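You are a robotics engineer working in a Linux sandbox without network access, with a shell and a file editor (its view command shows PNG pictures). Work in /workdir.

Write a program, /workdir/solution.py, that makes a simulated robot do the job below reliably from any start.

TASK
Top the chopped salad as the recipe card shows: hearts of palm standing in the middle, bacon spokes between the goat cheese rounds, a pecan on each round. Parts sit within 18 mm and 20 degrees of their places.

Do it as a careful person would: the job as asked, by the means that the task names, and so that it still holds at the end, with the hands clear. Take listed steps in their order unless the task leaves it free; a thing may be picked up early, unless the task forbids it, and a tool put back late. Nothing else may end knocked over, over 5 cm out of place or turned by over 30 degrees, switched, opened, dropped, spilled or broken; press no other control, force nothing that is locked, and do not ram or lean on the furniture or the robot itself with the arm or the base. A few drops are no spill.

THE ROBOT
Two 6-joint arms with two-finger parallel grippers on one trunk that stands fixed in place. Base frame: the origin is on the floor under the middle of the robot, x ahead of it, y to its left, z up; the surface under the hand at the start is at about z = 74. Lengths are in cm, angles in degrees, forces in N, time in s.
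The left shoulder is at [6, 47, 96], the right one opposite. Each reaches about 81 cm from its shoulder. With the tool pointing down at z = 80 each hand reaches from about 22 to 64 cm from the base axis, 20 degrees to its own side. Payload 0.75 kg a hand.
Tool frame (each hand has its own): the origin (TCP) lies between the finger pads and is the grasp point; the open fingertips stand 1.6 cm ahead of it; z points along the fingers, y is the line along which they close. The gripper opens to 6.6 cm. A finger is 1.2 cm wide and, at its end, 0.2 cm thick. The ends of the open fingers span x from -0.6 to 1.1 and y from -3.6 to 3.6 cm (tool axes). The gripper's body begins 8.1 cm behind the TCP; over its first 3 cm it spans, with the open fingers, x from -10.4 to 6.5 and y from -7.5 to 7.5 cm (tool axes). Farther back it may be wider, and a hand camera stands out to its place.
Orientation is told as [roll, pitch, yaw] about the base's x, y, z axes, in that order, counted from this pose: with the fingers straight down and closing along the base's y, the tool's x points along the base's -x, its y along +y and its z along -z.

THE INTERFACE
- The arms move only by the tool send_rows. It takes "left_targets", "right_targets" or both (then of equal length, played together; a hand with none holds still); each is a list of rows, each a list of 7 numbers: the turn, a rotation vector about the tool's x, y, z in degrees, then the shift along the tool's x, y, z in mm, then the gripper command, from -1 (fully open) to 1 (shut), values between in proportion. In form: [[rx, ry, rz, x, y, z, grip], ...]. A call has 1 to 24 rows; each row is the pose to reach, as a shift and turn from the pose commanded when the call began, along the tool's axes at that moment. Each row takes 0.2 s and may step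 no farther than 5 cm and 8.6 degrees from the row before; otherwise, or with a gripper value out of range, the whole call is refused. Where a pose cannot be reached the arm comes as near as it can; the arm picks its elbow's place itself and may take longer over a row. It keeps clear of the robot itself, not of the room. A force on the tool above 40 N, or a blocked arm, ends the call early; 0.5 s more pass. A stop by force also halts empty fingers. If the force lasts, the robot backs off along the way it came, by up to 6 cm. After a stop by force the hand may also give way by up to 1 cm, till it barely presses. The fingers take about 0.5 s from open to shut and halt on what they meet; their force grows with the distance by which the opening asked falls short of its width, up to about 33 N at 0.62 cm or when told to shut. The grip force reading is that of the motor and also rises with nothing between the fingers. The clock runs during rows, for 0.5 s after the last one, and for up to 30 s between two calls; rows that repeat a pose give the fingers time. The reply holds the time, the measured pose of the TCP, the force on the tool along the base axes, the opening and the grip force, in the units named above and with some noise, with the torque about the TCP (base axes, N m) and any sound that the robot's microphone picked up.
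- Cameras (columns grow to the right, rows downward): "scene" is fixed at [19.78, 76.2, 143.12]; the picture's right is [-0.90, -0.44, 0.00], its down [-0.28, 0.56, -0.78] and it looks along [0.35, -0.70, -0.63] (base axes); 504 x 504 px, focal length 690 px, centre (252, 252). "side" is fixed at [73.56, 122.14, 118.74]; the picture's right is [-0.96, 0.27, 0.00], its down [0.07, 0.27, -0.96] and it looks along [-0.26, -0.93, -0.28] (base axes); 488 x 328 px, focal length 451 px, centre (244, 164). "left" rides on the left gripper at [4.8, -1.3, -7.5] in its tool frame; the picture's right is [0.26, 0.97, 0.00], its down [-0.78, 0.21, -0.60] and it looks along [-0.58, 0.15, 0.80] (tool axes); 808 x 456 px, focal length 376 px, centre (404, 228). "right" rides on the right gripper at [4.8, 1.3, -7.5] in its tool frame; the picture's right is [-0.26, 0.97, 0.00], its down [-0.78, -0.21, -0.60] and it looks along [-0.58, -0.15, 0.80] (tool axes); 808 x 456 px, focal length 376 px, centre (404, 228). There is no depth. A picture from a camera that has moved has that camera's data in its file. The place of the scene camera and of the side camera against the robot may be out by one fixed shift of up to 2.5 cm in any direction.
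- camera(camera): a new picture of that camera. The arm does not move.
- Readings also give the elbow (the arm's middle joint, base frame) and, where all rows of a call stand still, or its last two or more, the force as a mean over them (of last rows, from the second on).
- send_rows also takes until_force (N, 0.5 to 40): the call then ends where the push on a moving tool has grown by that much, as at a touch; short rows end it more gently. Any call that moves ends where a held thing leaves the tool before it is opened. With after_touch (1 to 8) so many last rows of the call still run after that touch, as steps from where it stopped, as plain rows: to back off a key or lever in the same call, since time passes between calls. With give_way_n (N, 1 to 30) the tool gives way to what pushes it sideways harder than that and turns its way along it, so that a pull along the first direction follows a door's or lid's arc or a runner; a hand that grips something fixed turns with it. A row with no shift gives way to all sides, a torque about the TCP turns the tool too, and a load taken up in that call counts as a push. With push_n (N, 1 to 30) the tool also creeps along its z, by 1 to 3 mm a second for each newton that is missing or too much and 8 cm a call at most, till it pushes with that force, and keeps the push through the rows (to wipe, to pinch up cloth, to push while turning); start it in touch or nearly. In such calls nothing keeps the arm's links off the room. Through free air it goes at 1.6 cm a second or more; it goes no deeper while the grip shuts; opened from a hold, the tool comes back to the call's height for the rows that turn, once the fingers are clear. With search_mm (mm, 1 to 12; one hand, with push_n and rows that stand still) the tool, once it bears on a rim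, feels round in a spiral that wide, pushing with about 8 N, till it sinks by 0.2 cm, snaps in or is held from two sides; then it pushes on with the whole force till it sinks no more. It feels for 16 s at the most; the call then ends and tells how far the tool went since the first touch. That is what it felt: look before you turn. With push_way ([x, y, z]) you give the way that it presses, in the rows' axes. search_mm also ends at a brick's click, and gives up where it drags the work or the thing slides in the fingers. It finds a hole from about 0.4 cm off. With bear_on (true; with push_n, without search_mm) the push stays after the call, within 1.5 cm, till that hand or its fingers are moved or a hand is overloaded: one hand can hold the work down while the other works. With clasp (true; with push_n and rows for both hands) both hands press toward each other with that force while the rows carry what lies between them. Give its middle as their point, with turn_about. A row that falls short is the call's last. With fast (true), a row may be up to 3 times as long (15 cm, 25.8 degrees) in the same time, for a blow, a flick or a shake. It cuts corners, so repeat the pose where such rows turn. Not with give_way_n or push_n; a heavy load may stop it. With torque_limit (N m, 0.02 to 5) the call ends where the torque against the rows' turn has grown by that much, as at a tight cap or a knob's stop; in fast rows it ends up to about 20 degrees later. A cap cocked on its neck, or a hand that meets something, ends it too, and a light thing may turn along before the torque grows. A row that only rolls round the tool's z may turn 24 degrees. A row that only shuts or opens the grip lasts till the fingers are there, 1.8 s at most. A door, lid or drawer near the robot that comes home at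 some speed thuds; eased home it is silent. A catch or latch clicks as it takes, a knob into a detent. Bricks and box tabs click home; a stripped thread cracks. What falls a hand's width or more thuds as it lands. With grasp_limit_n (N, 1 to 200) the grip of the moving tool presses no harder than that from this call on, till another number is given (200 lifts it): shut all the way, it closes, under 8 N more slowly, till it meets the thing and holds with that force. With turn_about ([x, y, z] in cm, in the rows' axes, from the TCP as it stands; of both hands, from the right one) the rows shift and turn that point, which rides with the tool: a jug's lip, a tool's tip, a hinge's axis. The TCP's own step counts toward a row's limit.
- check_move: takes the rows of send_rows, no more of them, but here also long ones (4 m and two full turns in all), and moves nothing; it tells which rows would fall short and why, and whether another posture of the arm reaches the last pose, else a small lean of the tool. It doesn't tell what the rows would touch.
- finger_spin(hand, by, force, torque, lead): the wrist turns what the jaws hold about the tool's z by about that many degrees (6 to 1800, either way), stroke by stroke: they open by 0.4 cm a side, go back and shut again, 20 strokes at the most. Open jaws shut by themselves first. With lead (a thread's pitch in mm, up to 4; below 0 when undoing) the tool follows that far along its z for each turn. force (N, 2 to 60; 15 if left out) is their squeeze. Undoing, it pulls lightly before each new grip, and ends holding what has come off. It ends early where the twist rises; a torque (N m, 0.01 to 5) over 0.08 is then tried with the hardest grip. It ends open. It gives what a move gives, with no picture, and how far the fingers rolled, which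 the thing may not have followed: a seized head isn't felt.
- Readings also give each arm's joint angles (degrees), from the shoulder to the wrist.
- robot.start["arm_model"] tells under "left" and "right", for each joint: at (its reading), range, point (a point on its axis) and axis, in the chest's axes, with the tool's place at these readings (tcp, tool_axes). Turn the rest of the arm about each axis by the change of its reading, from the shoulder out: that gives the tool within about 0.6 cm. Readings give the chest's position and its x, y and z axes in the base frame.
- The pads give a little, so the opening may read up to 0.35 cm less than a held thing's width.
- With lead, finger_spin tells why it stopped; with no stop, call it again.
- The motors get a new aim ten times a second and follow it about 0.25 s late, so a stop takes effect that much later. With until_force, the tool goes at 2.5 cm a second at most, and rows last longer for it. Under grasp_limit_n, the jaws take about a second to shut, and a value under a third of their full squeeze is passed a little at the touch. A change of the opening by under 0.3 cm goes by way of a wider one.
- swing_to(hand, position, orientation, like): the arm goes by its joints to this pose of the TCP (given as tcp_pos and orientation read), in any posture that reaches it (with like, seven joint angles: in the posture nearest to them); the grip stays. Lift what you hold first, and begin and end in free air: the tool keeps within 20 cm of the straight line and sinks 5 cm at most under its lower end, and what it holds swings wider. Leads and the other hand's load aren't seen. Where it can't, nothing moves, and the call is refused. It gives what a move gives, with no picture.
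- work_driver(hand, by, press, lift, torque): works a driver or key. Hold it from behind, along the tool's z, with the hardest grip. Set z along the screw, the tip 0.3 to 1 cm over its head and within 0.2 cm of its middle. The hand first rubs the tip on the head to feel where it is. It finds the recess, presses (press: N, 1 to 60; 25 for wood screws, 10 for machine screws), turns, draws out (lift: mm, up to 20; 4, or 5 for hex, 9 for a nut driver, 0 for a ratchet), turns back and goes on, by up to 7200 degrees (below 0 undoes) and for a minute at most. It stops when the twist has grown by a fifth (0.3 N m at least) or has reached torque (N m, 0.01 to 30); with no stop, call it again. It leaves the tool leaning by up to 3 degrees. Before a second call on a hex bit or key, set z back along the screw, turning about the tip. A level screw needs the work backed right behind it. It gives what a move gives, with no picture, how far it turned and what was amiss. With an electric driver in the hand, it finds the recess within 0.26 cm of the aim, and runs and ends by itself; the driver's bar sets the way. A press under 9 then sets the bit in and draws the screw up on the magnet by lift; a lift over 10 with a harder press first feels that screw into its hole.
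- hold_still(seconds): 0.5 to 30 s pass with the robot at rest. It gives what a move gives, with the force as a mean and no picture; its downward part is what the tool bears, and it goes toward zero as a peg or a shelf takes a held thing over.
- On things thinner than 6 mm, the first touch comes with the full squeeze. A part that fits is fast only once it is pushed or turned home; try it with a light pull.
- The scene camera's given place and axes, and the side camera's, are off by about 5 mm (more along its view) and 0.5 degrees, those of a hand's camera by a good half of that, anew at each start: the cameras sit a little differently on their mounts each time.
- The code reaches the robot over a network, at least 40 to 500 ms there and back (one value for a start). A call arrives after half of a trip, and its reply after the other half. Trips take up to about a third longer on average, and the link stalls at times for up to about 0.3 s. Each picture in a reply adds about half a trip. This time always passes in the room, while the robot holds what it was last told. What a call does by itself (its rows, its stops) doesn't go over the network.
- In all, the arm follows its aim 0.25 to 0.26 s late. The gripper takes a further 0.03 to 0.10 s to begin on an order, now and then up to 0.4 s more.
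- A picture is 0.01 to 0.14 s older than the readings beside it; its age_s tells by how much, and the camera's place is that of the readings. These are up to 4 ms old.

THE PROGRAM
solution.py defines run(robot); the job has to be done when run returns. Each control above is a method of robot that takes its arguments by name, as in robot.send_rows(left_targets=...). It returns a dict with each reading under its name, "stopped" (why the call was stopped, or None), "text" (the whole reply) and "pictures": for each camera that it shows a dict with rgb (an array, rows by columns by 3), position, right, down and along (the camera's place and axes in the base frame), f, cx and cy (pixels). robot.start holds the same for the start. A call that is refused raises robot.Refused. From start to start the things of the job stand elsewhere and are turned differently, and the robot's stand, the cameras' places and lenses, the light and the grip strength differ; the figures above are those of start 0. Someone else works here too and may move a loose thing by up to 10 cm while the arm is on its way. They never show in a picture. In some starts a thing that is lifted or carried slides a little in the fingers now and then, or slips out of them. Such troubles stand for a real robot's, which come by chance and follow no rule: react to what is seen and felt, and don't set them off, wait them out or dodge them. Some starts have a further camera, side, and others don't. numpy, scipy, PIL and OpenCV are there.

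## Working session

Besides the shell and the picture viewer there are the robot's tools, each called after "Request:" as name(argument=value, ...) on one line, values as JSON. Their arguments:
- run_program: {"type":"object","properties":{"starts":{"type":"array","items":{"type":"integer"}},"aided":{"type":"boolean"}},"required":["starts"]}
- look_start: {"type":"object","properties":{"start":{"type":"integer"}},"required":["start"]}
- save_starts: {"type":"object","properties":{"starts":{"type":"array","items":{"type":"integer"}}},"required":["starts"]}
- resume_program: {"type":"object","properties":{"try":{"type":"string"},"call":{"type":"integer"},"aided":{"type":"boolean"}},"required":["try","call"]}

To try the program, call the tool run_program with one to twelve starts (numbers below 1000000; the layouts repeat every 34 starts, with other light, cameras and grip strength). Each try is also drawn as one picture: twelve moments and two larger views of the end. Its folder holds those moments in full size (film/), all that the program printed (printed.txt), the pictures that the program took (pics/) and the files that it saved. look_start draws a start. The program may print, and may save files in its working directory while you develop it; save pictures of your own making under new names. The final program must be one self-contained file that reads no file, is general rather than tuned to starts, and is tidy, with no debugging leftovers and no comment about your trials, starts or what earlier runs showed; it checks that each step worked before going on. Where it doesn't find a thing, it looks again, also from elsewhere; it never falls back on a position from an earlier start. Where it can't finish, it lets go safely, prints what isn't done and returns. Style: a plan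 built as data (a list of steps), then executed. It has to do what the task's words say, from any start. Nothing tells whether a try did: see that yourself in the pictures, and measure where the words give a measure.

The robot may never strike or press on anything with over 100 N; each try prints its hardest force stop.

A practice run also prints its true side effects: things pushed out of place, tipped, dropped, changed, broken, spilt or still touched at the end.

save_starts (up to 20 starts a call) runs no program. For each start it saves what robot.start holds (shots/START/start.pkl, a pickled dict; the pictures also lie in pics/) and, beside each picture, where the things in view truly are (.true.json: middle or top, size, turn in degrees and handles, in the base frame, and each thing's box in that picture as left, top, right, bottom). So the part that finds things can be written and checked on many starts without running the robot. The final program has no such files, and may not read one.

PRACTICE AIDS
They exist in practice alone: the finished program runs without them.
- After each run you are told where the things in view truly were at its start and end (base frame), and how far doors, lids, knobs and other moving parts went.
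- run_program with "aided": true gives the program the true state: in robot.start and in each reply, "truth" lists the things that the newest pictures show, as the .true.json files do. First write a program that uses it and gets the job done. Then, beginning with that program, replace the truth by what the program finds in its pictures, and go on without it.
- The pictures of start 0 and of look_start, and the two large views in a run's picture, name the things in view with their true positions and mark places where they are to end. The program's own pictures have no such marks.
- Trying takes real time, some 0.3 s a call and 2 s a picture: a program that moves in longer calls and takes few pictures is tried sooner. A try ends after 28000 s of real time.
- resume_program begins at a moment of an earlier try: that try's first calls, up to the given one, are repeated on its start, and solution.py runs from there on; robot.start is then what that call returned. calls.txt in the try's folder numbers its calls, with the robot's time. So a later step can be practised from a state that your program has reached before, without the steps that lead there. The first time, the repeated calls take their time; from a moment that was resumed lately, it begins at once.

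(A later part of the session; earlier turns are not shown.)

View /workdir/runs/050_start2059/film.png

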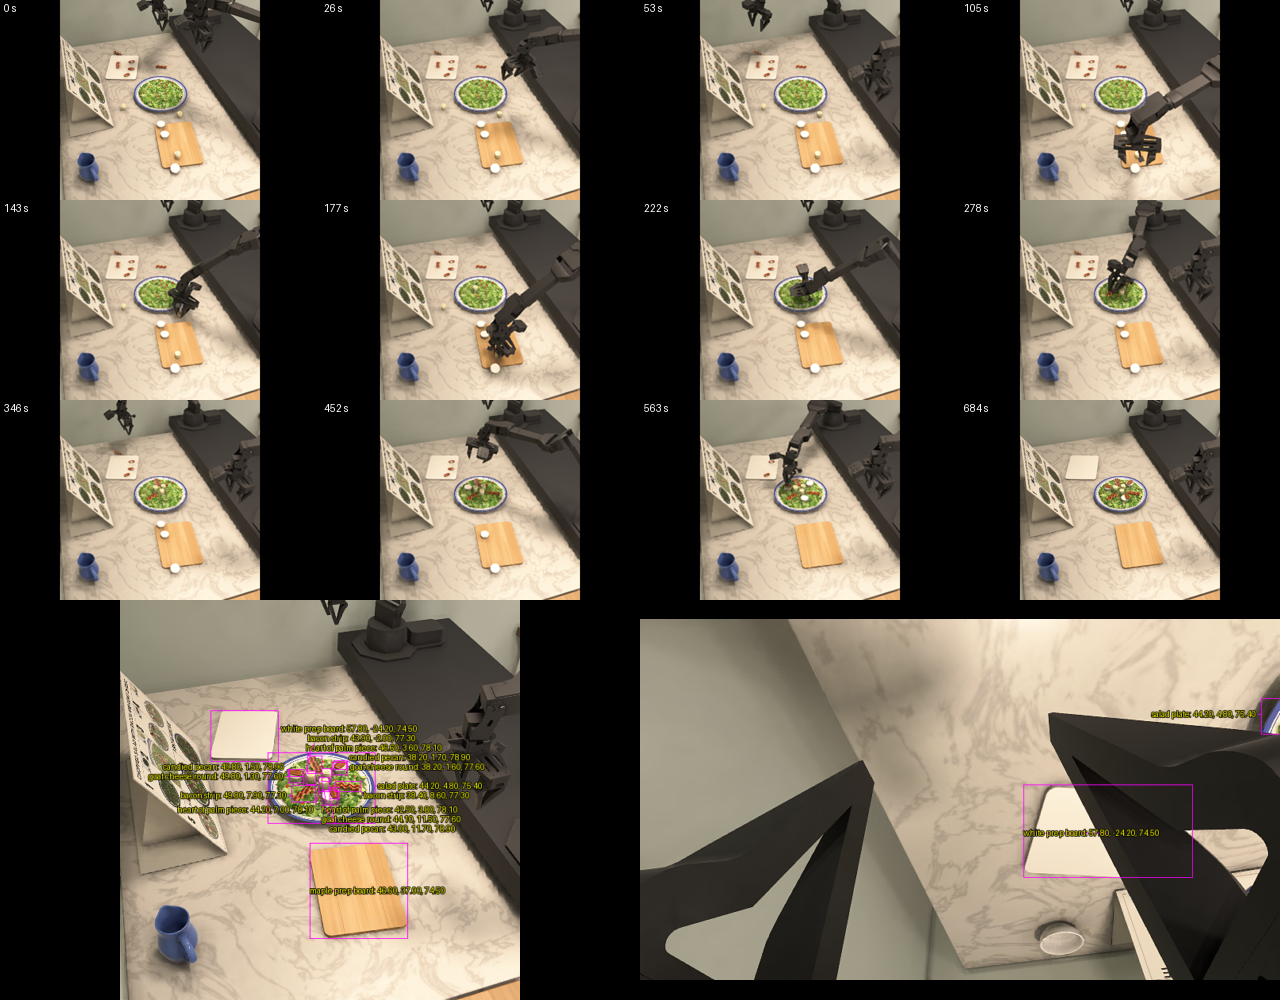

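Request:
run_program(starts=[3084,3085,3086,3087,3088,3089,3090,3091,3092,3093,3094,3095])

```text
start 3084: the program ran to its end; ended at 874 s after 473 calls; force stops 0; side effects: none; picture: runs/051_start3084/film.png
truly, at the start (base frame, cm): salad plate middle [51.8, 4.1, 75.4], turned -90.0 degrees; heart of palm piece middle [63.9, 21.3, 75.3], turned -93.0 degrees; heart of palm piece middle [37.9, 46.2, 75.3], turned -156.0 degrees; heart of palm piece middle [28.7, 22.8, 75.3], turned -84.0 degrees; bacon strip middle [35.4, -30.3, 74.5], turned 145.0 degrees; bacon strip middle [57.3, -39.6, 74.5], turned 11.0 degrees; bacon strip middle [70.1, -25.1, 74.5], turned -91.0 degrees; goat cheese round middle [55.0, 40.7, 75.8], turned 7.0 degrees; goat cheese round middle [55.0, 33.5, 75.8], turned -5.0 degrees; goat cheese round middle [54.0, 23.1, 75.8], turned 115.0 degrees; candied pecan middle [48.0, -13.5, 75.5], turned -98.0 degrees; candied pecan middle [48.3, -23.4, 75.5], turned -109.0 degrees; candied pecan middle [48.6, -31.2, 75.5], turned -29.0 degrees; white prep board middle [51.5, -23.3, 74.5], turned -89.0 degrees
truly, at the end (base frame, cm): salad plate middle [51.8, 4.1, 75.4], turned -90.0 degrees; heart of palm piece middle [53.7, 4.3, 78.1], turned -111.0 degrees; heart of palm piece middle [50.6, 5.8, 78.1], turned 111.0 degrees; heart of palm piece middle [50.7, 2.4, 78.1], turned 131.0 degrees; bacon strip middle [55.5, 10.0, 77.3], turned 58.0 degrees; bacon strip middle [55.0, -1.5, 77.3], turned -64.0 degrees; bacon strip middle [44.8, 4.5, 77.3], turned -179.0 degrees; goat cheese round middle [48.5, 9.9, 77.6], turned 19.0 degrees; goat cheese round middle [48.3, -1.8, 77.6], turned -120.0 degrees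; goat cheese round middle [58.3, 4.1, 77.6], turned -157.0 degrees; candied pecan middle [48.6, -2.0, 78.9], turned -123.0 degrees; candied pecan middle [48.4, 10.0, 78.9], turned 121.0 degrees; candied pecan middle [58.3, 4.0, 78.9], turned 3.0 degrees; maple prep board middle [51.0, 33.5, 74.5], turned -90.0 degrees; white prep board middle [51.7, -23.1, 74.5], turned -89.0 degrees
The salad is topped.

start 3085: the program ran to its end; ended at 710 s after 341 calls; force stops 0; side effects: none; picture: runs/051_start3085/film.png
truly, at the start (base frame, cm): salad plate middle [41.8, 5.1, 75.4], turned -7.0 degrees; heart of palm piece middle [34.7, 26.9, 75.3], turned 99.0 degrees; heart of palm piece middle [62.5, 21.5, 75.3], turned 125.0 degrees; heart of palm piece middle [61.4, 13.7, 75.3], turned 95.0 degrees; bacon strip middle [67.3, -23.5, 74.5], turned -122.0 degrees; bacon strip middle [34.7, -22.2, 74.5], turned -87.0 degrees; bacon strip middle [57.4, -36.5, 75.2], turned 61.0 degrees; goat cheese round middle [59.4, 43.1, 75.8], turned 134.0 degrees; goat cheese round middle [58.4, 36.9, 75.8], turned -6.0 degrees; goat cheese round middle [58.3, 29.7, 75.8], turned 2.0 degrees; candied pecan middle [46.3, -16.3, 75.5], turned 7.0 degrees; candied pecan middle [47.2, -24.5, 75.5], turned -118.0 degrees; candied pecan middle [47.4, -32.4, 75.5], turned -41.0 degrees; white prep board middle [51.0, -23.5, 74.5], turned -90.0 degrees; maple prep board middle [54.4, 37.0, 74.5], turned -91.0 degrees
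truly, at the end (base frame, cm): salad plate middle [41.8, 5.1, 75.4], turned -7.0 degrees; heart of palm piece middle [43.5, 3.8, 78.1], turned 168.0 degrees; heart of palm piece middle [39.9, 4.3, 78.1], turned 130.0 degrees; heart of palm piece middle [41.8, 7.2, 78.1], turned -143.0 degrees; bacon strip middle [36.4, 9.1, 77.3], turned 144.0 degrees; bacon strip middle [40.7, -0.9, 77.3], turned -96.0 degrees; bacon strip middle [47.6, 8.4, 77.3], turned 25.0 degrees; goat cheese round middle [42.6, 11.9, 77.6], turned 132.0 degrees; goat cheese round middle [35.8, 2.4, 77.6], turned -24.0 degrees; goat cheese round middle [47.3, 1.1, 77.6], turned 53.0 degrees; candied pecan middle [47.1, 1.5, 78.9], turned -35.0 degrees; candied pecan middle [35.2, 2.6, 78.9], turned -156.0 degrees; candied pecan middle [42.2, 12.4, 78.9], turned 85.0 degrees; maple prep board middle [54.4, 37.0, 74.5], turned -91.0 degrees; white prep board middle [51.3, -23.3, 74.5], turned -90.0 degrees
The salad is topped.

start 3086: the program ran to its end; ended at 908 s after 401 calls; force stops 0; side effects: none; picture: runs/051_start3086/film.png
truly, at the start (base frame, cm): salad plate middle [54.0, 0.7, 75.4], turned -86.0 degrees; heart of palm piece middle [36.8, 23.9, 75.3], turned 136.0 degrees; heart of palm piece middle [67.0, 32.0, 75.3], turned 147.0 degrees; heart of palm piece middle [62.1, 39.9, 75.3], turned 170.0 degrees; bacon strip middle [72.0, -40.6, 74.5], turned -67.0 degrees; bacon strip middle [39.7, -21.8, 75.0], turned 22.0 degrees; bacon strip middle [35.2, -40.3, 74.5], turned 51.0 degrees; goat cheese round middle [55.2, 37.7, 75.8], turned 12.0 degrees; goat cheese round middle [56.7, 32.2, 75.8], turned 105.0 degrees; goat cheese round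 middle [56.3, 23.3, 75.8], turned 8.0 degrees; candied pecan middle [46.3, -21.3, 75.5], turned 7.0 degrees; candied pecan middle [46.3, -28.5, 75.5], turned -5.0 degrees; candied pecan middle [46.8, -32.9, 75.5], turned -148.0 degrees; white prep board middle [51.0, -28.5, 74.5], turned -90.0 degrees
truly, at the end (base frame, cm): salad plate middle [54.0, 0.6, 75.4], turned -86.0 degrees; heart of palm piece middle [56.0, 0.6, 78.1], turned 70.0 degrees; heart of palm piece middle [53.0, -1.3, 78.1], turned 112.0 degrees; heart of palm piece middle [52.8, 2.3, 78.1], turned 100.0 degrees; bacon strip middle [47.3, 0.3, 77.3], turned -175.0 degrees; bacon strip middle [58.0, -4.6, 77.3], turned -55.0 degrees; bacon strip middle [57.2, 6.6, 77.3], turned 64.0 degrees; goat cheese round middle [50.4, 6.0, 77.6], turned 35.0 degrees; goat cheese round middle [50.9, -5.5, 77.6], turned 124.0 degrees; goat cheese round middle [60.7, 0.5, 77.6], turned -42.0 degrees; candied pecan middle [50.8, -5.4, 78.9], turned -117.0 degrees; candied pecan middle [60.6, 0.9, 78.9], turned -175.0 degrees; candied pecan middle [50.3, 5.9, 78.9], turned 125.0 degrees; white prep board middle [51.1, -28.5, 74.5], turned -90.0 degrees; maple prep board middle [51.7, 30.2, 74.5], turned -85.0 degrees
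The salad is topped.

start 3087: the program ran to its end; ended at 820 s after 425 calls; force stops 0; side effects: none; picture: runs/051_start3087/film.png
truly, at the start (base frame, cm): salad plate middle [57.6, 4.9, 75.4], turned -90.0 degrees; heart of palm piece middle [68.2, 46.3, 75.3], turned -87.0 degrees; heart of palm piece middle [40.9, 22.1, 75.3], turned -167.0 degrees; heart of palm piece middle [43.1, 34.8, 75.3], turned -121.0 degrees; bacon strip middle [53.9, -43.7, 74.5], turned -24.0 degrees; bacon strip middle [35.5, -5.4, 74.5], turned -53.0 degrees; bacon strip middle [36.2, -13.4, 74.5], turned 83.0 degrees; goat cheese round middle [59.1, 43.6, 75.8], turned 145.0 degrees; goat cheese round middle [58.5, 34.4, 75.8], turned -34.0 degrees; goat cheese round middle [60.0, 26.3, 75.8], turned 3.0 degrees; candied pecan middle [55.0, -14.6, 75.5], turned 31.0 degrees; candied pecan middle [53.9, -23.2, 75.5], turned -3.0 degrees; candied pecan middle [54.1, -30.4, 75.5], turned 5.0 degrees; maple prep board middle [56.0, 33.5, 74.5], turned -90.0 degrees
truly, at the end (base frame, cm): salad plate middle [57.6, 4.9, 75.4], turned -90.0 degrees; heart of palm piece middle [56.4, 6.4, 78.1], turned -171.0 degrees; heart of palm piece middle [59.6, 4.7, 78.1], turned 142.0 degrees; heart of palm piece middle [56.3, 3.0, 78.1], turned -36.0 degrees; bacon strip middle [60.8, -1.0, 77.3], turned -62.0 degrees; bacon strip middle [60.9, 10.7, 77.3], turned 61.0 degrees; bacon strip middle [50.8, 4.6, 77.3], turned 177.0 degrees; goat cheese round middle [54.0, 10.4, 77.6], turned 59.0 degrees; goat cheese round middle [54.1, -0.9, 77.6], turned -15.0 degrees; goat cheese round middle [64.3, 4.6, 77.6], turned -63.0 degrees; candied pecan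 middle [54.2, -0.8, 78.9], turned 59.0 degrees; candied pecan middle [54.0, 10.6, 78.9], turned 119.0 degrees; candied pecan middle [64.1, 4.5, 78.9], turned 174.0 degrees; maple prep board middle [56.0, 33.5, 74.5], turned -90.0 degrees; white prep board middle [58.7, -23.0, 74.5], turned -89.0 degrees
The salad is topped.

start 3088: the program ran to its end; ended at 847 s after 444 calls; force stops 0; side effects: none; picture: runs/051_start3088/film.png
truly, at the start (base frame, cm): salad plate middle [51.4, 5.0, 75.4], turned -85.0 degrees; heart of palm piece middle [42.8, 46.5, 76.3], turned 13.0 degrees; heart of palm piece middle [45.2, 27.7, 76.3], turned 34.0 degrees; heart of palm piece middle [49.0, 33.7, 76.3], turned 61.0 degrees; bacon strip middle [29.7, -8.2, 74.5], turned -33.0 degrees; bacon strip middle [70.9, -19.0, 74.5], turned 62.0 degrees; bacon strip middle [66.2, -40.0, 74.5], turned -127.0 degrees; goat cheese round middle [60.8, 41.7, 74.8], turned 124.0 degrees; goat cheese round middle [52.5, 39.2, 75.8], turned 23.0 degrees; goat cheese round middle [55.0, 34.1, 75.8], turned 131.0 degrees; candied pecan middle [44.0, -19.3, 75.5], turned 4.0 degrees; candied pecan middle [42.5, -26.5, 75.5], turned 38.0 degrees; candied pecan middle [43.2, -33.7, 75.5], turned 0.0 degrees; white prep board middle [48.2, -26.7, 74.5], turned -93.0 degrees; maple prep board middle [49.0, 37.3, 74.5], turned -62.0 degrees
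truly, at the end (base frame, cm): salad plate middle [51.4, 5.0, 75.4], turned -85.0 degrees; heart of palm piece middle [50.1, 6.8, 78.1], turned 106.0 degrees; heart of palm piece middle [53.8, 5.4, 78.1], turned 107.0 degrees; heart of palm piece middle [50.4, 3.4, 78.1], turned 46.0 degrees; bacon strip middle [55.1, -0.1, 77.3], turned -57.0 degrees; bacon strip middle [45.1, 4.6, 77.3], turned -176.0 degrees; bacon strip middle [54.4, 11.2, 77.3], turned 62.0 degrees; goat cheese round middle [47.6, 10.7, 77.6], turned 144.0 degrees; goat cheese round middle [48.7, -1.1, 77.6], turned -77.0 degrees; goat cheese round middle [58.3, 5.7, 77.6], turned -140.0 degrees; candied pecan middle [57.9, 6.6, 78.9], turned -167.0 degrees; candied pecan middle [48.3, -1.2, 78.9], turned -114.0 degrees; candied pecan middle [47.8, 10.7, 78.9], turned -55.0 degrees; maple prep board middle [48.9, 37.3, 74.5], turned -62.0 degrees; white prep board middle [48.3, -26.7, 74.5], turned -93.0 degrees
The salad is topped.

start 3089: the program ran to its end; ended at 945 s after 438 calls; force stops 0; side effects: none; picture: runs/051_start3089/film.png
truly, at the start (base frame, cm): salad plate middle [52.6, 6.4, 75.4], turned -92.0 degrees; heart of palm piece middle [27.3, 25.4, 75.3], turned 114.0 degrees; heart of palm piece middle [67.6, 27.9, 75.3], turned 4.0 degrees; heart of palm piece middle [58.5, 39.9, 76.3], turned 48.0 degrees; bacon strip middle [29.3, -2.4, 74.5], turned -101.0 degrees; bacon strip middle [56.0, -28.9, 75.5], turned 42.0 degrees; bacon strip middle [63.4, -12.3, 74.5], turned 50.0 degrees; goat cheese round middle [55.7, 46.4, 75.4], turned -37.0 degrees; goat cheese round middle [55.5, 34.2, 75.8], turned -154.0 degrees; goat cheese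 round middle [55.0, 26.3, 75.8], turned 3.0 degrees; candied pecan middle [45.1, -19.8, 75.5], turned 6.0 degrees; candied pecan middle [45.0, -27.0, 75.5], turned -6.0 degrees; candied pecan middle [43.7, -33.0, 75.5], turned 23.0 degrees; maple prep board middle [51.0, 33.5, 74.5], turned -90.0 degrees; white prep board middle [49.7, -27.1, 74.5], turned -91.0 degrees
truly, at the end (base frame, cm): salad plate middle [52.6, 6.4, 75.4], turned -92.0 degrees; heart of palm piece middle [54.5, 6.4, 78.1], turned -20.0 degrees; heart of palm piece middle [51.8, 8.1, 78.1], turned -69.0 degrees; heart of palm piece middle [51.4, 4.7, 78.1], turned 45.0 degrees; bacon strip middle [55.8, 0.7, 77.3], turned -62.0 degrees; bacon strip middle [56.1, 12.1, 77.3], turned 57.0 degrees; bacon strip middle [46.0, 6.6, 77.3], turned 178.0 degrees; goat cheese round middle [59.2, 6.4, 77.6], turned -150.0 degrees; goat cheese round middle [49.5, 12.3, 77.6], turned -153.0 degrees; goat cheese round middle [49.2, 0.7, 77.6], turned -125.0 degrees; candied pecan middle [59.2, 6.6, 78.9], turned -180.0 degrees; candied pecan middle [49.1, 0.6, 78.9], turned 55.0 degrees; candied pecan middle [49.6, 12.4, 78.9], turned -63.0 degrees; white prep board middle [49.8, -27.0, 74.5], turned -91.0 degrees; maple prep board middle [50.9, 33.6, 74.5], turned -90.0 degrees
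The salad is topped.

start 3090: the program ran to its end; ended at 979 s after 459 calls; force stops 0; side effects: none; picture: runs/051_start3090/film.png
truly, at the start (base frame, cm): salad plate middle [55.7, 5.5, 75.4], turned -88.0 degrees; heart of palm piece middle [26.2, 43.0, 75.2], turned -93.0 degrees; heart of palm piece middle [63.5, 37.5, 75.3], turned -116.0 degrees; heart of palm piece middle [28.8, 23.4, 75.2], turned -75.0 degrees; bacon strip middle [69.7, -22.1, 74.5], turned 66.0 degrees; bacon strip middle [30.3, -8.5, 74.5], turned 77.0 degrees; bacon strip middle [29.4, -19.7, 74.5], turned 110.0 degrees; goat cheese round middle [41.9, 44.7, 75.8], turned -11.0 degrees; goat cheese round middle [43.2, 34.2, 75.8], turned 3.0 degrees; goat cheese round middle [44.9, 27.9, 75.8], turned 133.0 degrees; candied pecan middle [46.3, -16.3, 75.5], turned 7.0 degrees; candied pecan middle [46.3, -23.5, 75.5], turned -5.0 degrees; candied pecan middle [46.3, -30.7, 75.5], turned 3.0 degrees; white prep board middle [51.0, -23.5, 74.5], turned -90.0 degrees; maple prep board middle [39.2, 33.7, 74.5], turned -82.0 degrees
truly, at the end (base frame, cm): salad plate middle [55.7, 5.5, 75.4], turned -88.0 degrees; heart of palm piece middle [54.5, 7.3, 78.1], turned -132.0 degrees; heart of palm piece middle [57.7, 5.7, 78.1], turned -135.0 degrees; heart of palm piece middle [54.7, 3.6, 78.1], turned -35.0 degrees; bacon strip middle [49.0, 5.3, 77.3], turned -177.0 degrees; bacon strip middle [59.4, -0.3, 77.3], turned -60.0 degrees; bacon strip middle [59.0, 11.3, 77.3], turned 64.0 degrees; goat cheese round middle [52.1, 11.3, 77.6], turned 17.0 degrees; goat cheese round middle [52.7, -0.3, 77.6], turned -91.0 degrees; goat cheese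 round middle [62.6, 5.8, 77.6], turned 71.0 degrees; candied pecan middle [62.6, 5.7, 78.9], turned -175.0 degrees; candied pecan middle [52.4, -0.4, 78.9], turned 64.0 degrees; candied pecan middle [51.9, 11.3, 78.9], turned -60.0 degrees; maple prep board middle [39.2, 33.7, 74.5], turned -82.0 degrees; white prep board middle [51.3, -23.4, 74.5], turned -90.0 degrees
The salad is topped.

start 3091: the program ran to its end; ended at 941 s after 484 calls; force stops 0; side effects: none; picture: runs/051_start3091/film.png
truly, at the start (base frame, cm): salad plate middle [53.7, 4.7, 75.4], turned -93.0 degrees; heart of palm piece middle [36.3, 15.1, 75.3], turned 124.0 degrees; heart of palm piece middle [64.1, 34.3, 75.2], turned -96.0 degrees; heart of palm piece middle [28.7, 32.4, 75.3], turned 130.0 degrees; bacon strip middle [61.4, -28.9, 75.5], turned 71.0 degrees; bacon strip middle [62.5, -39.5, 75.1], turned 61.0 degrees; bacon strip middle [68.7, -16.4, 74.5], turned 139.0 degrees; goat cheese round middle [57.4, 45.1, 75.8], turned 4.0 degrees; goat cheese round middle [57.0, 37.9, 75.8], turned -8.0 degrees; goat cheese round middle [56.7, 30.7, 75.8], turned 0.0 degrees; candied pecan middle [48.6, -20.2, 75.5], turned 11.0 degrees; candied pecan middle [49.1, -27.4, 75.5], turned -1.0 degrees; candied pecan middle [49.8, -32.8, 75.5], turned 57.0 degrees; maple prep board middle [53.0, 38.1, 74.5], turned -93.0 degrees; white prep board middle [53.8, -27.1, 74.5], turned -86.0 degrees
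truly, at the end (base frame, cm): salad plate middle [53.7, 4.6, 75.4], turned -93.0 degrees; heart of palm piece middle [55.9, 4.6, 78.1], turned 83.0 degrees; heart of palm piece middle [52.6, 6.7, 78.1], turned 3.0 degrees; heart of palm piece middle [52.6, 2.9, 78.1], turned 33.0 degrees; bacon strip middle [56.8, -1.2, 77.3], turned -63.0 degrees; bacon strip middle [57.5, 10.2, 77.3], turned 57.0 degrees; bacon strip middle [46.6, 4.8, 77.3], turned 178.0 degrees; goat cheese round middle [50.7, 10.5, 77.6], turned 53.0 degrees; goat cheese round middle [50.1, -0.9, 77.6], turned -126.0 degrees; goat cheese round middle [60.3, 4.4, 77.6], turned -36.0 degrees; candied pecan middle [50.1, -1.0, 78.9], turned 56.0 degrees; candied pecan middle [50.7, 10.5, 78.9], turned -63.0 degrees; candied pecan middle [60.3, 4.2, 78.9], turned 176.0 degrees; maple prep board middle [53.1, 38.0, 74.5], turned -93.0 degrees; white prep board middle [54.2, -26.9, 74.5], turned -87.0 degrees
The salad is topped.

start 3092: the program ran to its end; ended at 789 s after 422 calls; force stops 0; side effects: none; picture: runs/051_start3092/film.png
truly, at the start (base frame, cm): salad plate middle [52.9, -5.0, 75.4], turned -90.0 degrees; heart of palm piece middle [53.6, 30.7, 76.3], turned 85.0 degrees; heart of palm piece middle [35.9, 24.4, 75.3], turned 76.0 degrees; heart of palm piece middle [34.6, 18.5, 75.3], turned -42.0 degrees; bacon strip middle [57.1, -23.2, 75.5], turned 15.0 degrees; bacon strip middle [63.0, -53.1, 74.5], turned 78.0 degrees; bacon strip middle [61.0, -39.5, 75.1], turned -162.0 degrees; goat cheese round middle [56.7, 42.4, 74.8], turned 22.0 degrees; goat cheese round middle [55.9, 24.1, 75.8], turned 33.0 degrees; goat cheese round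 middle [56.7, 14.1, 75.8], turned -59.0 degrees; candied pecan middle [35.4, -12.2, 74.5], turned -18.0 degrees; candied pecan middle [44.6, -32.7, 75.5], turned -1.0 degrees; candied pecan middle [45.1, -39.9, 75.5], turned 7.0 degrees; maple prep board middle [51.0, 23.5, 74.5], turned -90.0 degrees; white prep board middle [49.3, -32.4, 74.5], turned -86.0 degrees
truly, at the end (base frame, cm): salad plate middle [52.9, -5.0, 75.4], turned -90.0 degrees; heart of palm piece middle [51.8, -7.1, 78.1], turned 148.0 degrees; heart of palm piece middle [51.4, -3.3, 78.1], turned 117.0 degrees; heart of palm piece middle [54.9, -5.4, 78.1], turned 48.0 degrees; bacon strip middle [56.2, 0.9, 77.3], turned 60.0 degrees; bacon strip middle [46.5, -4.8, 77.3], turned 179.0 degrees; bacon strip middle [56.2, -10.8, 77.3], turned -65.0 degrees; goat cheese round middle [49.4, -10.5, 77.6], turned 44.0 degrees; goat cheese round middle [59.9, -5.0, 77.6], turned -25.0 degrees; goat cheese round middle [49.3, 0.4, 77.6], turned -87.0 degrees; candied pecan middle [49.6, 0.5, 78.9], turned 119.0 degrees; candied pecan middle [60.0, -4.6, 78.9], turned 177.0 degrees; candied pecan middle [49.4, -10.6, 78.9], turned -121.0 degrees; white prep board middle [49.5, -32.3, 74.5], turned -87.0 degrees; maple prep board middle [51.0, 23.5, 74.5], turned -90.0 degrees
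The salad is topped.

start 3093: the program ran to its end; ended at 937 s after 448 calls; force stops 0; side effects: none; picture: runs/051_start3093/film.png
truly, at the start (base frame, cm): salad plate middle [54.5, 5.0, 75.4], turned -90.0 degrees; heart of palm piece middle [31.1, 37.5, 75.3], turned 133.0 degrees; heart of palm piece middle [46.6, 37.0, 76.3], turned -4.0 degrees; heart of palm piece middle [38.8, 27.8, 75.3], turned -102.0 degrees; bacon strip middle [48.3, -16.7, 75.5], turned -60.0 degrees; bacon strip middle [50.9, -26.9, 75.5], turned 0.0 degrees; bacon strip middle [64.9, -24.2, 74.5], turned 64.0 degrees; goat cheese round middle [53.5, 47.9, 75.8], turned 164.0 degrees; goat cheese round middle [59.3, 38.1, 75.8], turned 22.0 degrees; goat cheese round middle [65.1, 29.3, 75.8], turned -1.0 degrees; candied pecan middle [42.1, -20.4, 75.5], turned 12.0 degrees; candied pecan middle [42.7, -27.6, 75.5], turned 0.0 degrees; candied pecan middle [43.3, -34.8, 75.5], turned 8.0 degrees; white prep board middle [47.4, -27.2, 74.5], turned -85.0 degrees
truly, at the end (base frame, cm): salad plate middle [54.5, 5.0, 75.4], turned -90.0 degrees; heart of palm piece middle [53.6, 6.8, 78.1], turned -7.0 degrees; heart of palm piece middle [53.4, 2.9, 78.1], turned 96.0 degrees; heart of palm piece middle [56.3, 5.1, 78.1], turned -46.0 degrees; bacon strip middle [58.0, -0.9, 77.3], turned -62.0 degrees; bacon strip middle [57.6, 10.8, 77.3], turned 59.0 degrees; bacon strip middle [47.8, 5.0, 77.3], turned -179.0 degrees; goat cheese round middle [61.8, 4.8, 77.6], turned 63.0 degrees; goat cheese round middle [51.1, 10.8, 77.6], turned 38.0 degrees; goat cheese round middle [51.0, -0.9, 77.6], turned -30.0 degrees; candied pecan middle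 [51.1, -0.8, 78.9], turned -120.0 degrees; candied pecan middle [51.0, 10.7, 78.9], turned -60.0 degrees; candied pecan middle [61.5, 5.5, 78.9], turned -174.0 degrees; white prep board middle [47.6, -27.1, 74.5], turned -85.0 degrees; maple prep board middle [55.7, 36.2, 74.5], turned -63.0 degrees
The salad is topped.

start 3094: the program ran to its end; ended at 842 s after 451 calls; force stops 0; side effects: none; picture: runs/051_start3094/film.png
truly, at the start (base frame, cm): salad plate middle [54.5, 5.0, 75.4], turned -90.0 degrees; heart of palm piece middle [26.7, 13.6, 75.3], turned -11.0 degrees; heart of palm piece middle [53.0, 26.7, 76.3], turned 159.0 degrees; heart of palm piece middle [35.4, 15.3, 75.3], turned -135.0 degrees; bacon strip middle [57.5, -40.3, 74.5], turned 45.0 degrees; bacon strip middle [50.2, -13.0, 75.5], turned 84.0 degrees; bacon strip middle [51.8, -29.4, 75.5], turned 80.0 degrees; goat cheese round middle [63.0, 42.7, 75.8], turned -9.0 degrees; goat cheese round middle [61.0, 35.8, 75.8], turned -21.0 degrees; goat cheese round middle [59.0, 28.9, 75.8], turned -13.0 degrees; candied pecan middle [45.1, -15.5, 75.5], turned 27.0 degrees; candied pecan middle [46.3, -23.5, 75.5], turned -5.0 degrees; candied pecan middle [46.0, -31.9, 75.5], turned 178.0 degrees; maple prep board middle [57.1, 36.9, 74.5], turned -106.0 degrees; white prep board middle [51.0, -23.5, 74.5], turned -90.0 degrees
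truly, at the end (base frame, cm): salad plate middle [54.5, 5.0, 75.4], turned -90.0 degrees; heart of palm piece middle [53.4, 7.0, 78.1], turned 78.0 degrees; heart of palm piece middle [56.5, 5.3, 78.1], turned 49.0 degrees; heart of palm piece middle [53.2, 3.6, 78.1], turned 162.0 degrees; bacon strip middle [57.9, 11.0, 77.3], turned 61.0 degrees; bacon strip middle [47.9, 5.1, 77.3], turned -180.0 degrees; bacon strip middle [57.9, -0.2, 77.3], turned -60.0 degrees; goat cheese round middle [51.4, 10.9, 77.6], turned 14.0 degrees; goat cheese round middle [51.5, -0.7, 77.6], turned -115.0 degrees; goat cheese round middle [61.3, 5.4, 77.6], turned -57.0 degrees; candied pecan middle [51.3, -1.2, 78.9], turned 60.0 degrees; candied pecan middle [51.2, 11.1, 78.9], turned -55.0 degrees; candied pecan middle [61.2, 5.9, 78.9], turned -177.0 degrees; white prep board middle [51.2, -23.4, 74.5], turned -90.0 degrees; maple prep board middle [57.1, 36.9, 74.5], turned -106.0 degrees
The salad is topped.

start 3095: the program ran to its end; ended at 842 s after 428 calls; force stops 0; side effects: none; picture: runs/051_start3095/film.png
truly, at the start (base frame, cm): salad plate middle [56.4, -1.0, 75.4], turned -88.0 degrees; heart of palm piece middle [62.5, 29.3, 75.3], turned -24.0 degrees; heart of palm piece middle [65.4, 17.3, 75.3], turned 130.0 degrees; heart of palm piece middle [46.9, 36.1, 76.3], turned 75.0 degrees; bacon strip middle [56.4, -31.1, 75.5], turned 83.0 degrees; bacon strip middle [31.9, -6.5, 74.5], turned -105.0 degrees; bacon strip middle [59.3, -50.6, 74.5], turned -175.0 degrees; goat cheese round middle [54.5, 44.7, 75.5], turned -9.0 degrees; goat cheese round middle [53.3, 36.4, 75.8], turned -85.0 degrees; goat cheese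 round middle [53.9, 25.0, 75.8], turned 6.0 degrees; candied pecan middle [47.0, -19.0, 75.5], turned 71.0 degrees; candied pecan middle [45.4, -28.7, 75.5], turned 173.0 degrees; candied pecan middle [45.6, -36.0, 75.5], turned 93.0 degrees; white prep board middle [52.0, -28.9, 74.5], turned -91.0 degrees; maple prep board middle [49.6, 32.0, 74.5], turned -87.0 degrees
truly, at the end (base frame, cm): salad plate middle [56.4, -0.9, 75.4], turned -88.0 degrees; heart of palm piece middle [55.2, 0.9, 78.1], turned -77.0 degrees; heart of palm piece middle [58.4, -0.7, 78.1], turned 93.0 degrees; heart of palm piece middle [55.2, -2.8, 78.1], turned 75.0 degrees; bacon strip middle [60.4, -6.4, 77.3], turned -64.0 degrees; bacon strip middle [59.6, 4.6, 77.3], turned 60.0 degrees; bacon strip middle [49.4, -1.1, 77.3], turned -179.0 degrees; goat cheese round middle [53.1, -6.9, 77.6], turned 24.0 degrees; goat cheese round middle [63.0, -0.7, 77.6], turned 146.0 degrees; goat cheese round middle [52.8, 4.8, 77.6], turned -18.0 degrees; candied pecan middle [52.9, 5.0, 78.9], turned 120.0 degrees; candied pecan middle [52.8, -6.7, 78.9], turned -117.0 degrees; candied pecan middle [63.2, -0.7, 78.9], turned 4.0 degrees; maple prep board middle [49.6, 32.0, 74.5], turned -87.0 degrees; white prep board middle [52.0, -28.9, 74.5], turned -91.0 degrees
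The salad is topped.
```

```bash
cd /workdir && python3 dev/score.py - <<'EOF'
3084 51.8 4.1 -90 | 53.7 4.3 78.1 50.6 5.8 78.1 50.7 2.4 78.1 | 55.5 10.0 77.3 58 55.0 -1.5 77.3 -64 44.8 4.5 77.3 -179 | 48.5 9.9 77.6 48.3 -1.8 77.6 58.3 4.1 77.6 | 48.6 -2.0 78.9 -123 48.4 10.0 78.9 121 58.3 4.0 78.9 3
3085 41.8 5.1 -7 | 43.5 3.8 78.1 39.9 4.3 78.1 41.8 7.2 78.1 | 36.4 9.1 77.3 144 40.7 -0.9 77.3 -96 47.6 8.4 77.3 25 | 42.6 11.9 77.6 35.8 2.4 77.6 47.3 1.1 77.6 | 47.1 1.5 78.9 -35 35.2 2.6 78.9 -156 42.2 12.4 78.9 85
3086 54.0 0.6 -86 | 56.0 0.6 78.1 53.0 -1.3 78.1 52.8 2.3 78.1 | 47.3 0.3 77.3 -175 58.0 -4.6 77.3 -55 57.2 6.6 77.3 64 | 50.4 6.0 77.6 50.9 -5.5 77.6 60.7 0.5 77.6 | 50.8 -5.4 78.9 -117 60.6 0.9 78.9 -175 50.3 5.9 78.9 125
3087 57.6 4.9 -90 | 56.4 6.4 78.1 59.6 4.7 78.1 56.3 3.0 78.1 | 60.8 -1.0 77.3 -62 60.9 10.7 77.3 61 50.8 4.6 77.3 177 | 54.0 10.4 77.6 54.1 -0.9 77.6 64.3 4.6 77.6 | 54.2 -0.8 78.9 59 54.0 10.6 78.9 119 64.1 4.5 78.9 174
3088 51.4 5.0 -85 | 50.1 6.8 78.1 53.8 5.4 78.1 50.4 3.4 78.1 | 55.1 -0.1 77.3 -57 45.1 4.6 77.3 -176 54.4 11.2 77.3 62 | 47.6 10.7 77.6 48.7 -1.1 77.6 58.3 5.7 77.6 | 57.9 6.6 78.9 -167 48.3 -1.2 78.9 -114 47.8 10.7 78.9 -55
3089 52.6 6.4 -92 | 54.5 6.4 78.1 51.8 8.1 78.1 51.4 4.7 78.1 | 55.8 0.7 77.3 -62 56.1 12.1 77.3 57 46.0 6.6 77.3 178 | 59.2 6.4 77.6 49.5 12.3 77.6 49.2 0.7 77.6 | 59.2 6.6 78.9 -180 49.1 0.6 78.9 55 49.6 12.4 78.9 -63
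3090 55.7 5.5 -88 | 54.5 7.3 78.1 57.7 5.7 78.1 54.7 3.6 78.1 | 49.0 5.3 77.3 -177 59.4 -0.3 77.3 -60 59.0 11.3 77.3 64 | 52.1 11.3 77.6 52.7 -0.3 77.6 62.6 5.8 77.6 | 62.6 5.7 78.9 -175 52.4 -0.4 78.9 64 51.9 11.3 78.9 -60
3091 53.7 4.6 -93 | 55.9 4.6 78.1 52.6 6.7 78.1 52.6 2.9 78.1 | 56.8 -1.2 77.3 -63 57.5 10.2 77.3 57 46.6 4.8 77.3 178 | 50.7 10.5 77.6 50.1 -0.9 77.6 60.3 4.4 77.6 | 50.1 -1.0 78.9 56 50.7 10.5 78.9 -63 60.3 4.2 78.9 176
3092 52.9 -5.0 -90 | 51.8 -7.1 78.1 51.4 -3.3 78.1 54.9 -5.4 78.1 | 56.2 0.9 77.3 60 46.5 -4.8 77.3 179 56.2 -10.8 77.3 -65 | 49.4 -10.5 77.6 59.9 -5.0 77.6 49.3 0.4 77.6 | 49.6 0.5 78.9 119 60.0 -4.6 78.9 177 49.4 -10.6 78.9 -121
3093 54.5 5.0 -90 | 53.6 6.8 78.1 53.4 2.9 78.1 56.3 5.1 78.1 | 58.0 -0.9 77.3 -62 57.6 10.8 77.3 59 47.8 5.0 77.3 -179 | 61.8 4.8 77.6 51.1 10.8 77.6 51.0 -0.9 77.6 | 51.1 -0.8 78.9 -120 51.0 10.7 78.9 -60 61.5 5.5 78.9 -174
3094 54.5 5.0 -90 | 53.4 7.0 78.1 56.5 5.3 78.1 53.2 3.6 78.1 | 57.9 11.0 77.3 61 47.9 5.1 77.3 -180 57.9 -0.2 77.3 -60 | 51.4 10.9 77.6 51.5 -0.7 77.6 61.3 5.4 77.6 | 51.3 -1.2 78.9 60 51.2 11.1 78.9 -55 61.2 5.9 78.9 -177
3095 56.4 -0.9 -88 | 55.2 0.9 78.1 58.4 -0.7 78.1 55.2 -2.8 78.1 | 60.4 -6.4 77.3 -64 59.6 4.6 77.3 60 49.4 -1.1 77.3 -179 | 53.1 -6.9 77.6 63.0 -0.7 77.6 52.8 4.8 77.6 | 52.9 5.0 78.9 120 52.8 -6.7 78.9 -117 63.2 -0.7 78.9 4
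EOF
ls runs/051_start3090; head -c 900 runs/051_start3090/calls.txt; echo; cat runs/05[01]_*/calls.txt | sed -E 's/[0-9.]+//g' | sort | uniq -c | sort -rn | head -12 | cut -c1-200
```

```text
3084 OK  h 2/2/1 mm | b 4/5/2 mm 2/1/4 deg | g 2/1/2 mm | c 2/1/3 mm 3/1/3 deg
3085 OK  h 3/1/2 mm | b 1/7/8 mm 1/1/2 deg | g 2/2/2 mm | c 8/4/4 mm 2/1/2 deg
3086 OK  h 2/2/2 mm | b 3/2/4 mm 0/1/1 deg | g 6/2/2 mm | c 2/3/3 mm 1/1/1 deg
3087 OK  h 2/3/4 mm | b 0/3/2 mm 1/3/2 deg | g 3/4/2 mm | c 4/3/1 mm 6/1/1 deg
3088 OK  h 5/3/2 mm | b 2/4/4 mm 3/1/2 deg | g 3/2/1 mm | c 10/3/3 mm 8/0/1 deg
3089 OK  h 1/1/2 mm | b 1/1/2 mm 1/0/0 deg | g 3/0/2 mm | c 4/2/1 mm 2/1/3 deg
3090 OK  h 2/2/2 mm | b 2/0/2 mm 2/1/2 deg | g 2/1/2 mm | c 2/3/2 mm 3/2/2 deg
3091 OK  h 3/4/1 mm | b 2/5/2 mm 0/1/0 deg | g 2/1/1 mm | c 1/1/1 mm 1/0/1 deg
3092 OK  h 4/5/4 mm | b 1/3/0 mm 0/1/5 deg | g 3/5/3 mm | c 6/3/3 mm 3/1/1 deg
3093 OK  h 2/1/4 mm | b 2/0/2 mm 1/1/2 deg | g 6/1/2 mm | c 6/2/1 mm 6/0/0 deg
3094 OK  h 3/4/4 mm | b 2/1/6 mm 1/0/0 deg | g 4/3/4 mm | c 9/3/4 mm 3/5/0 deg
3095 OK  h 2/2/4 mm | b 4/3/5 mm 2/1/6 deg | g 1/1/2 mm | c 1/2/5 mm 2/2/1 deg
calls.txt
film
film.png
pics
printed.txt
solution.py
1 3.1 s send_rows
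2 7.9 s send_rows
3 8.9 s send_rows
4 9.2 s camera
5 13.1 s send_rows
6 13.4 s camera
7 16.6 s send_rows
8 16.8 s camera
9 19.5 s send_rows
10 19.8 s camera
11 22.9 s send_rows
12 23.2 s camera
13 26.2 s send_rows
14 26.5 s camera
15 30.1 s send_rows
16 30.4 s camera
17 33.2 s send_rows
18 33.5 s camera
19 36.9 s send_rows
20 37.2 s camera
21 40.0 s send_rows
22 40.3 s camera
23 45.3 s send_rows
24 46.5 s send_rows
25 51.3 s send_rows
26 52.3 s send_rows
27 52.6 s camera
28 56.4 s send_rows
29 56.7 s camera
30 59.9 s send_rows
31 60.2 s camera
32 62.8 s send_rows
33 63.0 s camera
34 66.2 s send_rows
35 66.5 s camera
36 69.5 s send_rows
37 69.8 s camera
38 73.4 s send_rows
39 73.7 s camera
40 76.5 s send_rows
41 76.8 s camera
42 80.2 s send_rows
43 80.5 s camera
44 83.3 s send_rows
45 83.6 s camera
46 117.0 s send_rows
47 118.2 s send_rows
48 121.8 s send_rows
49 122.1 s
   8394   s send_rows
   2186   s camera
```

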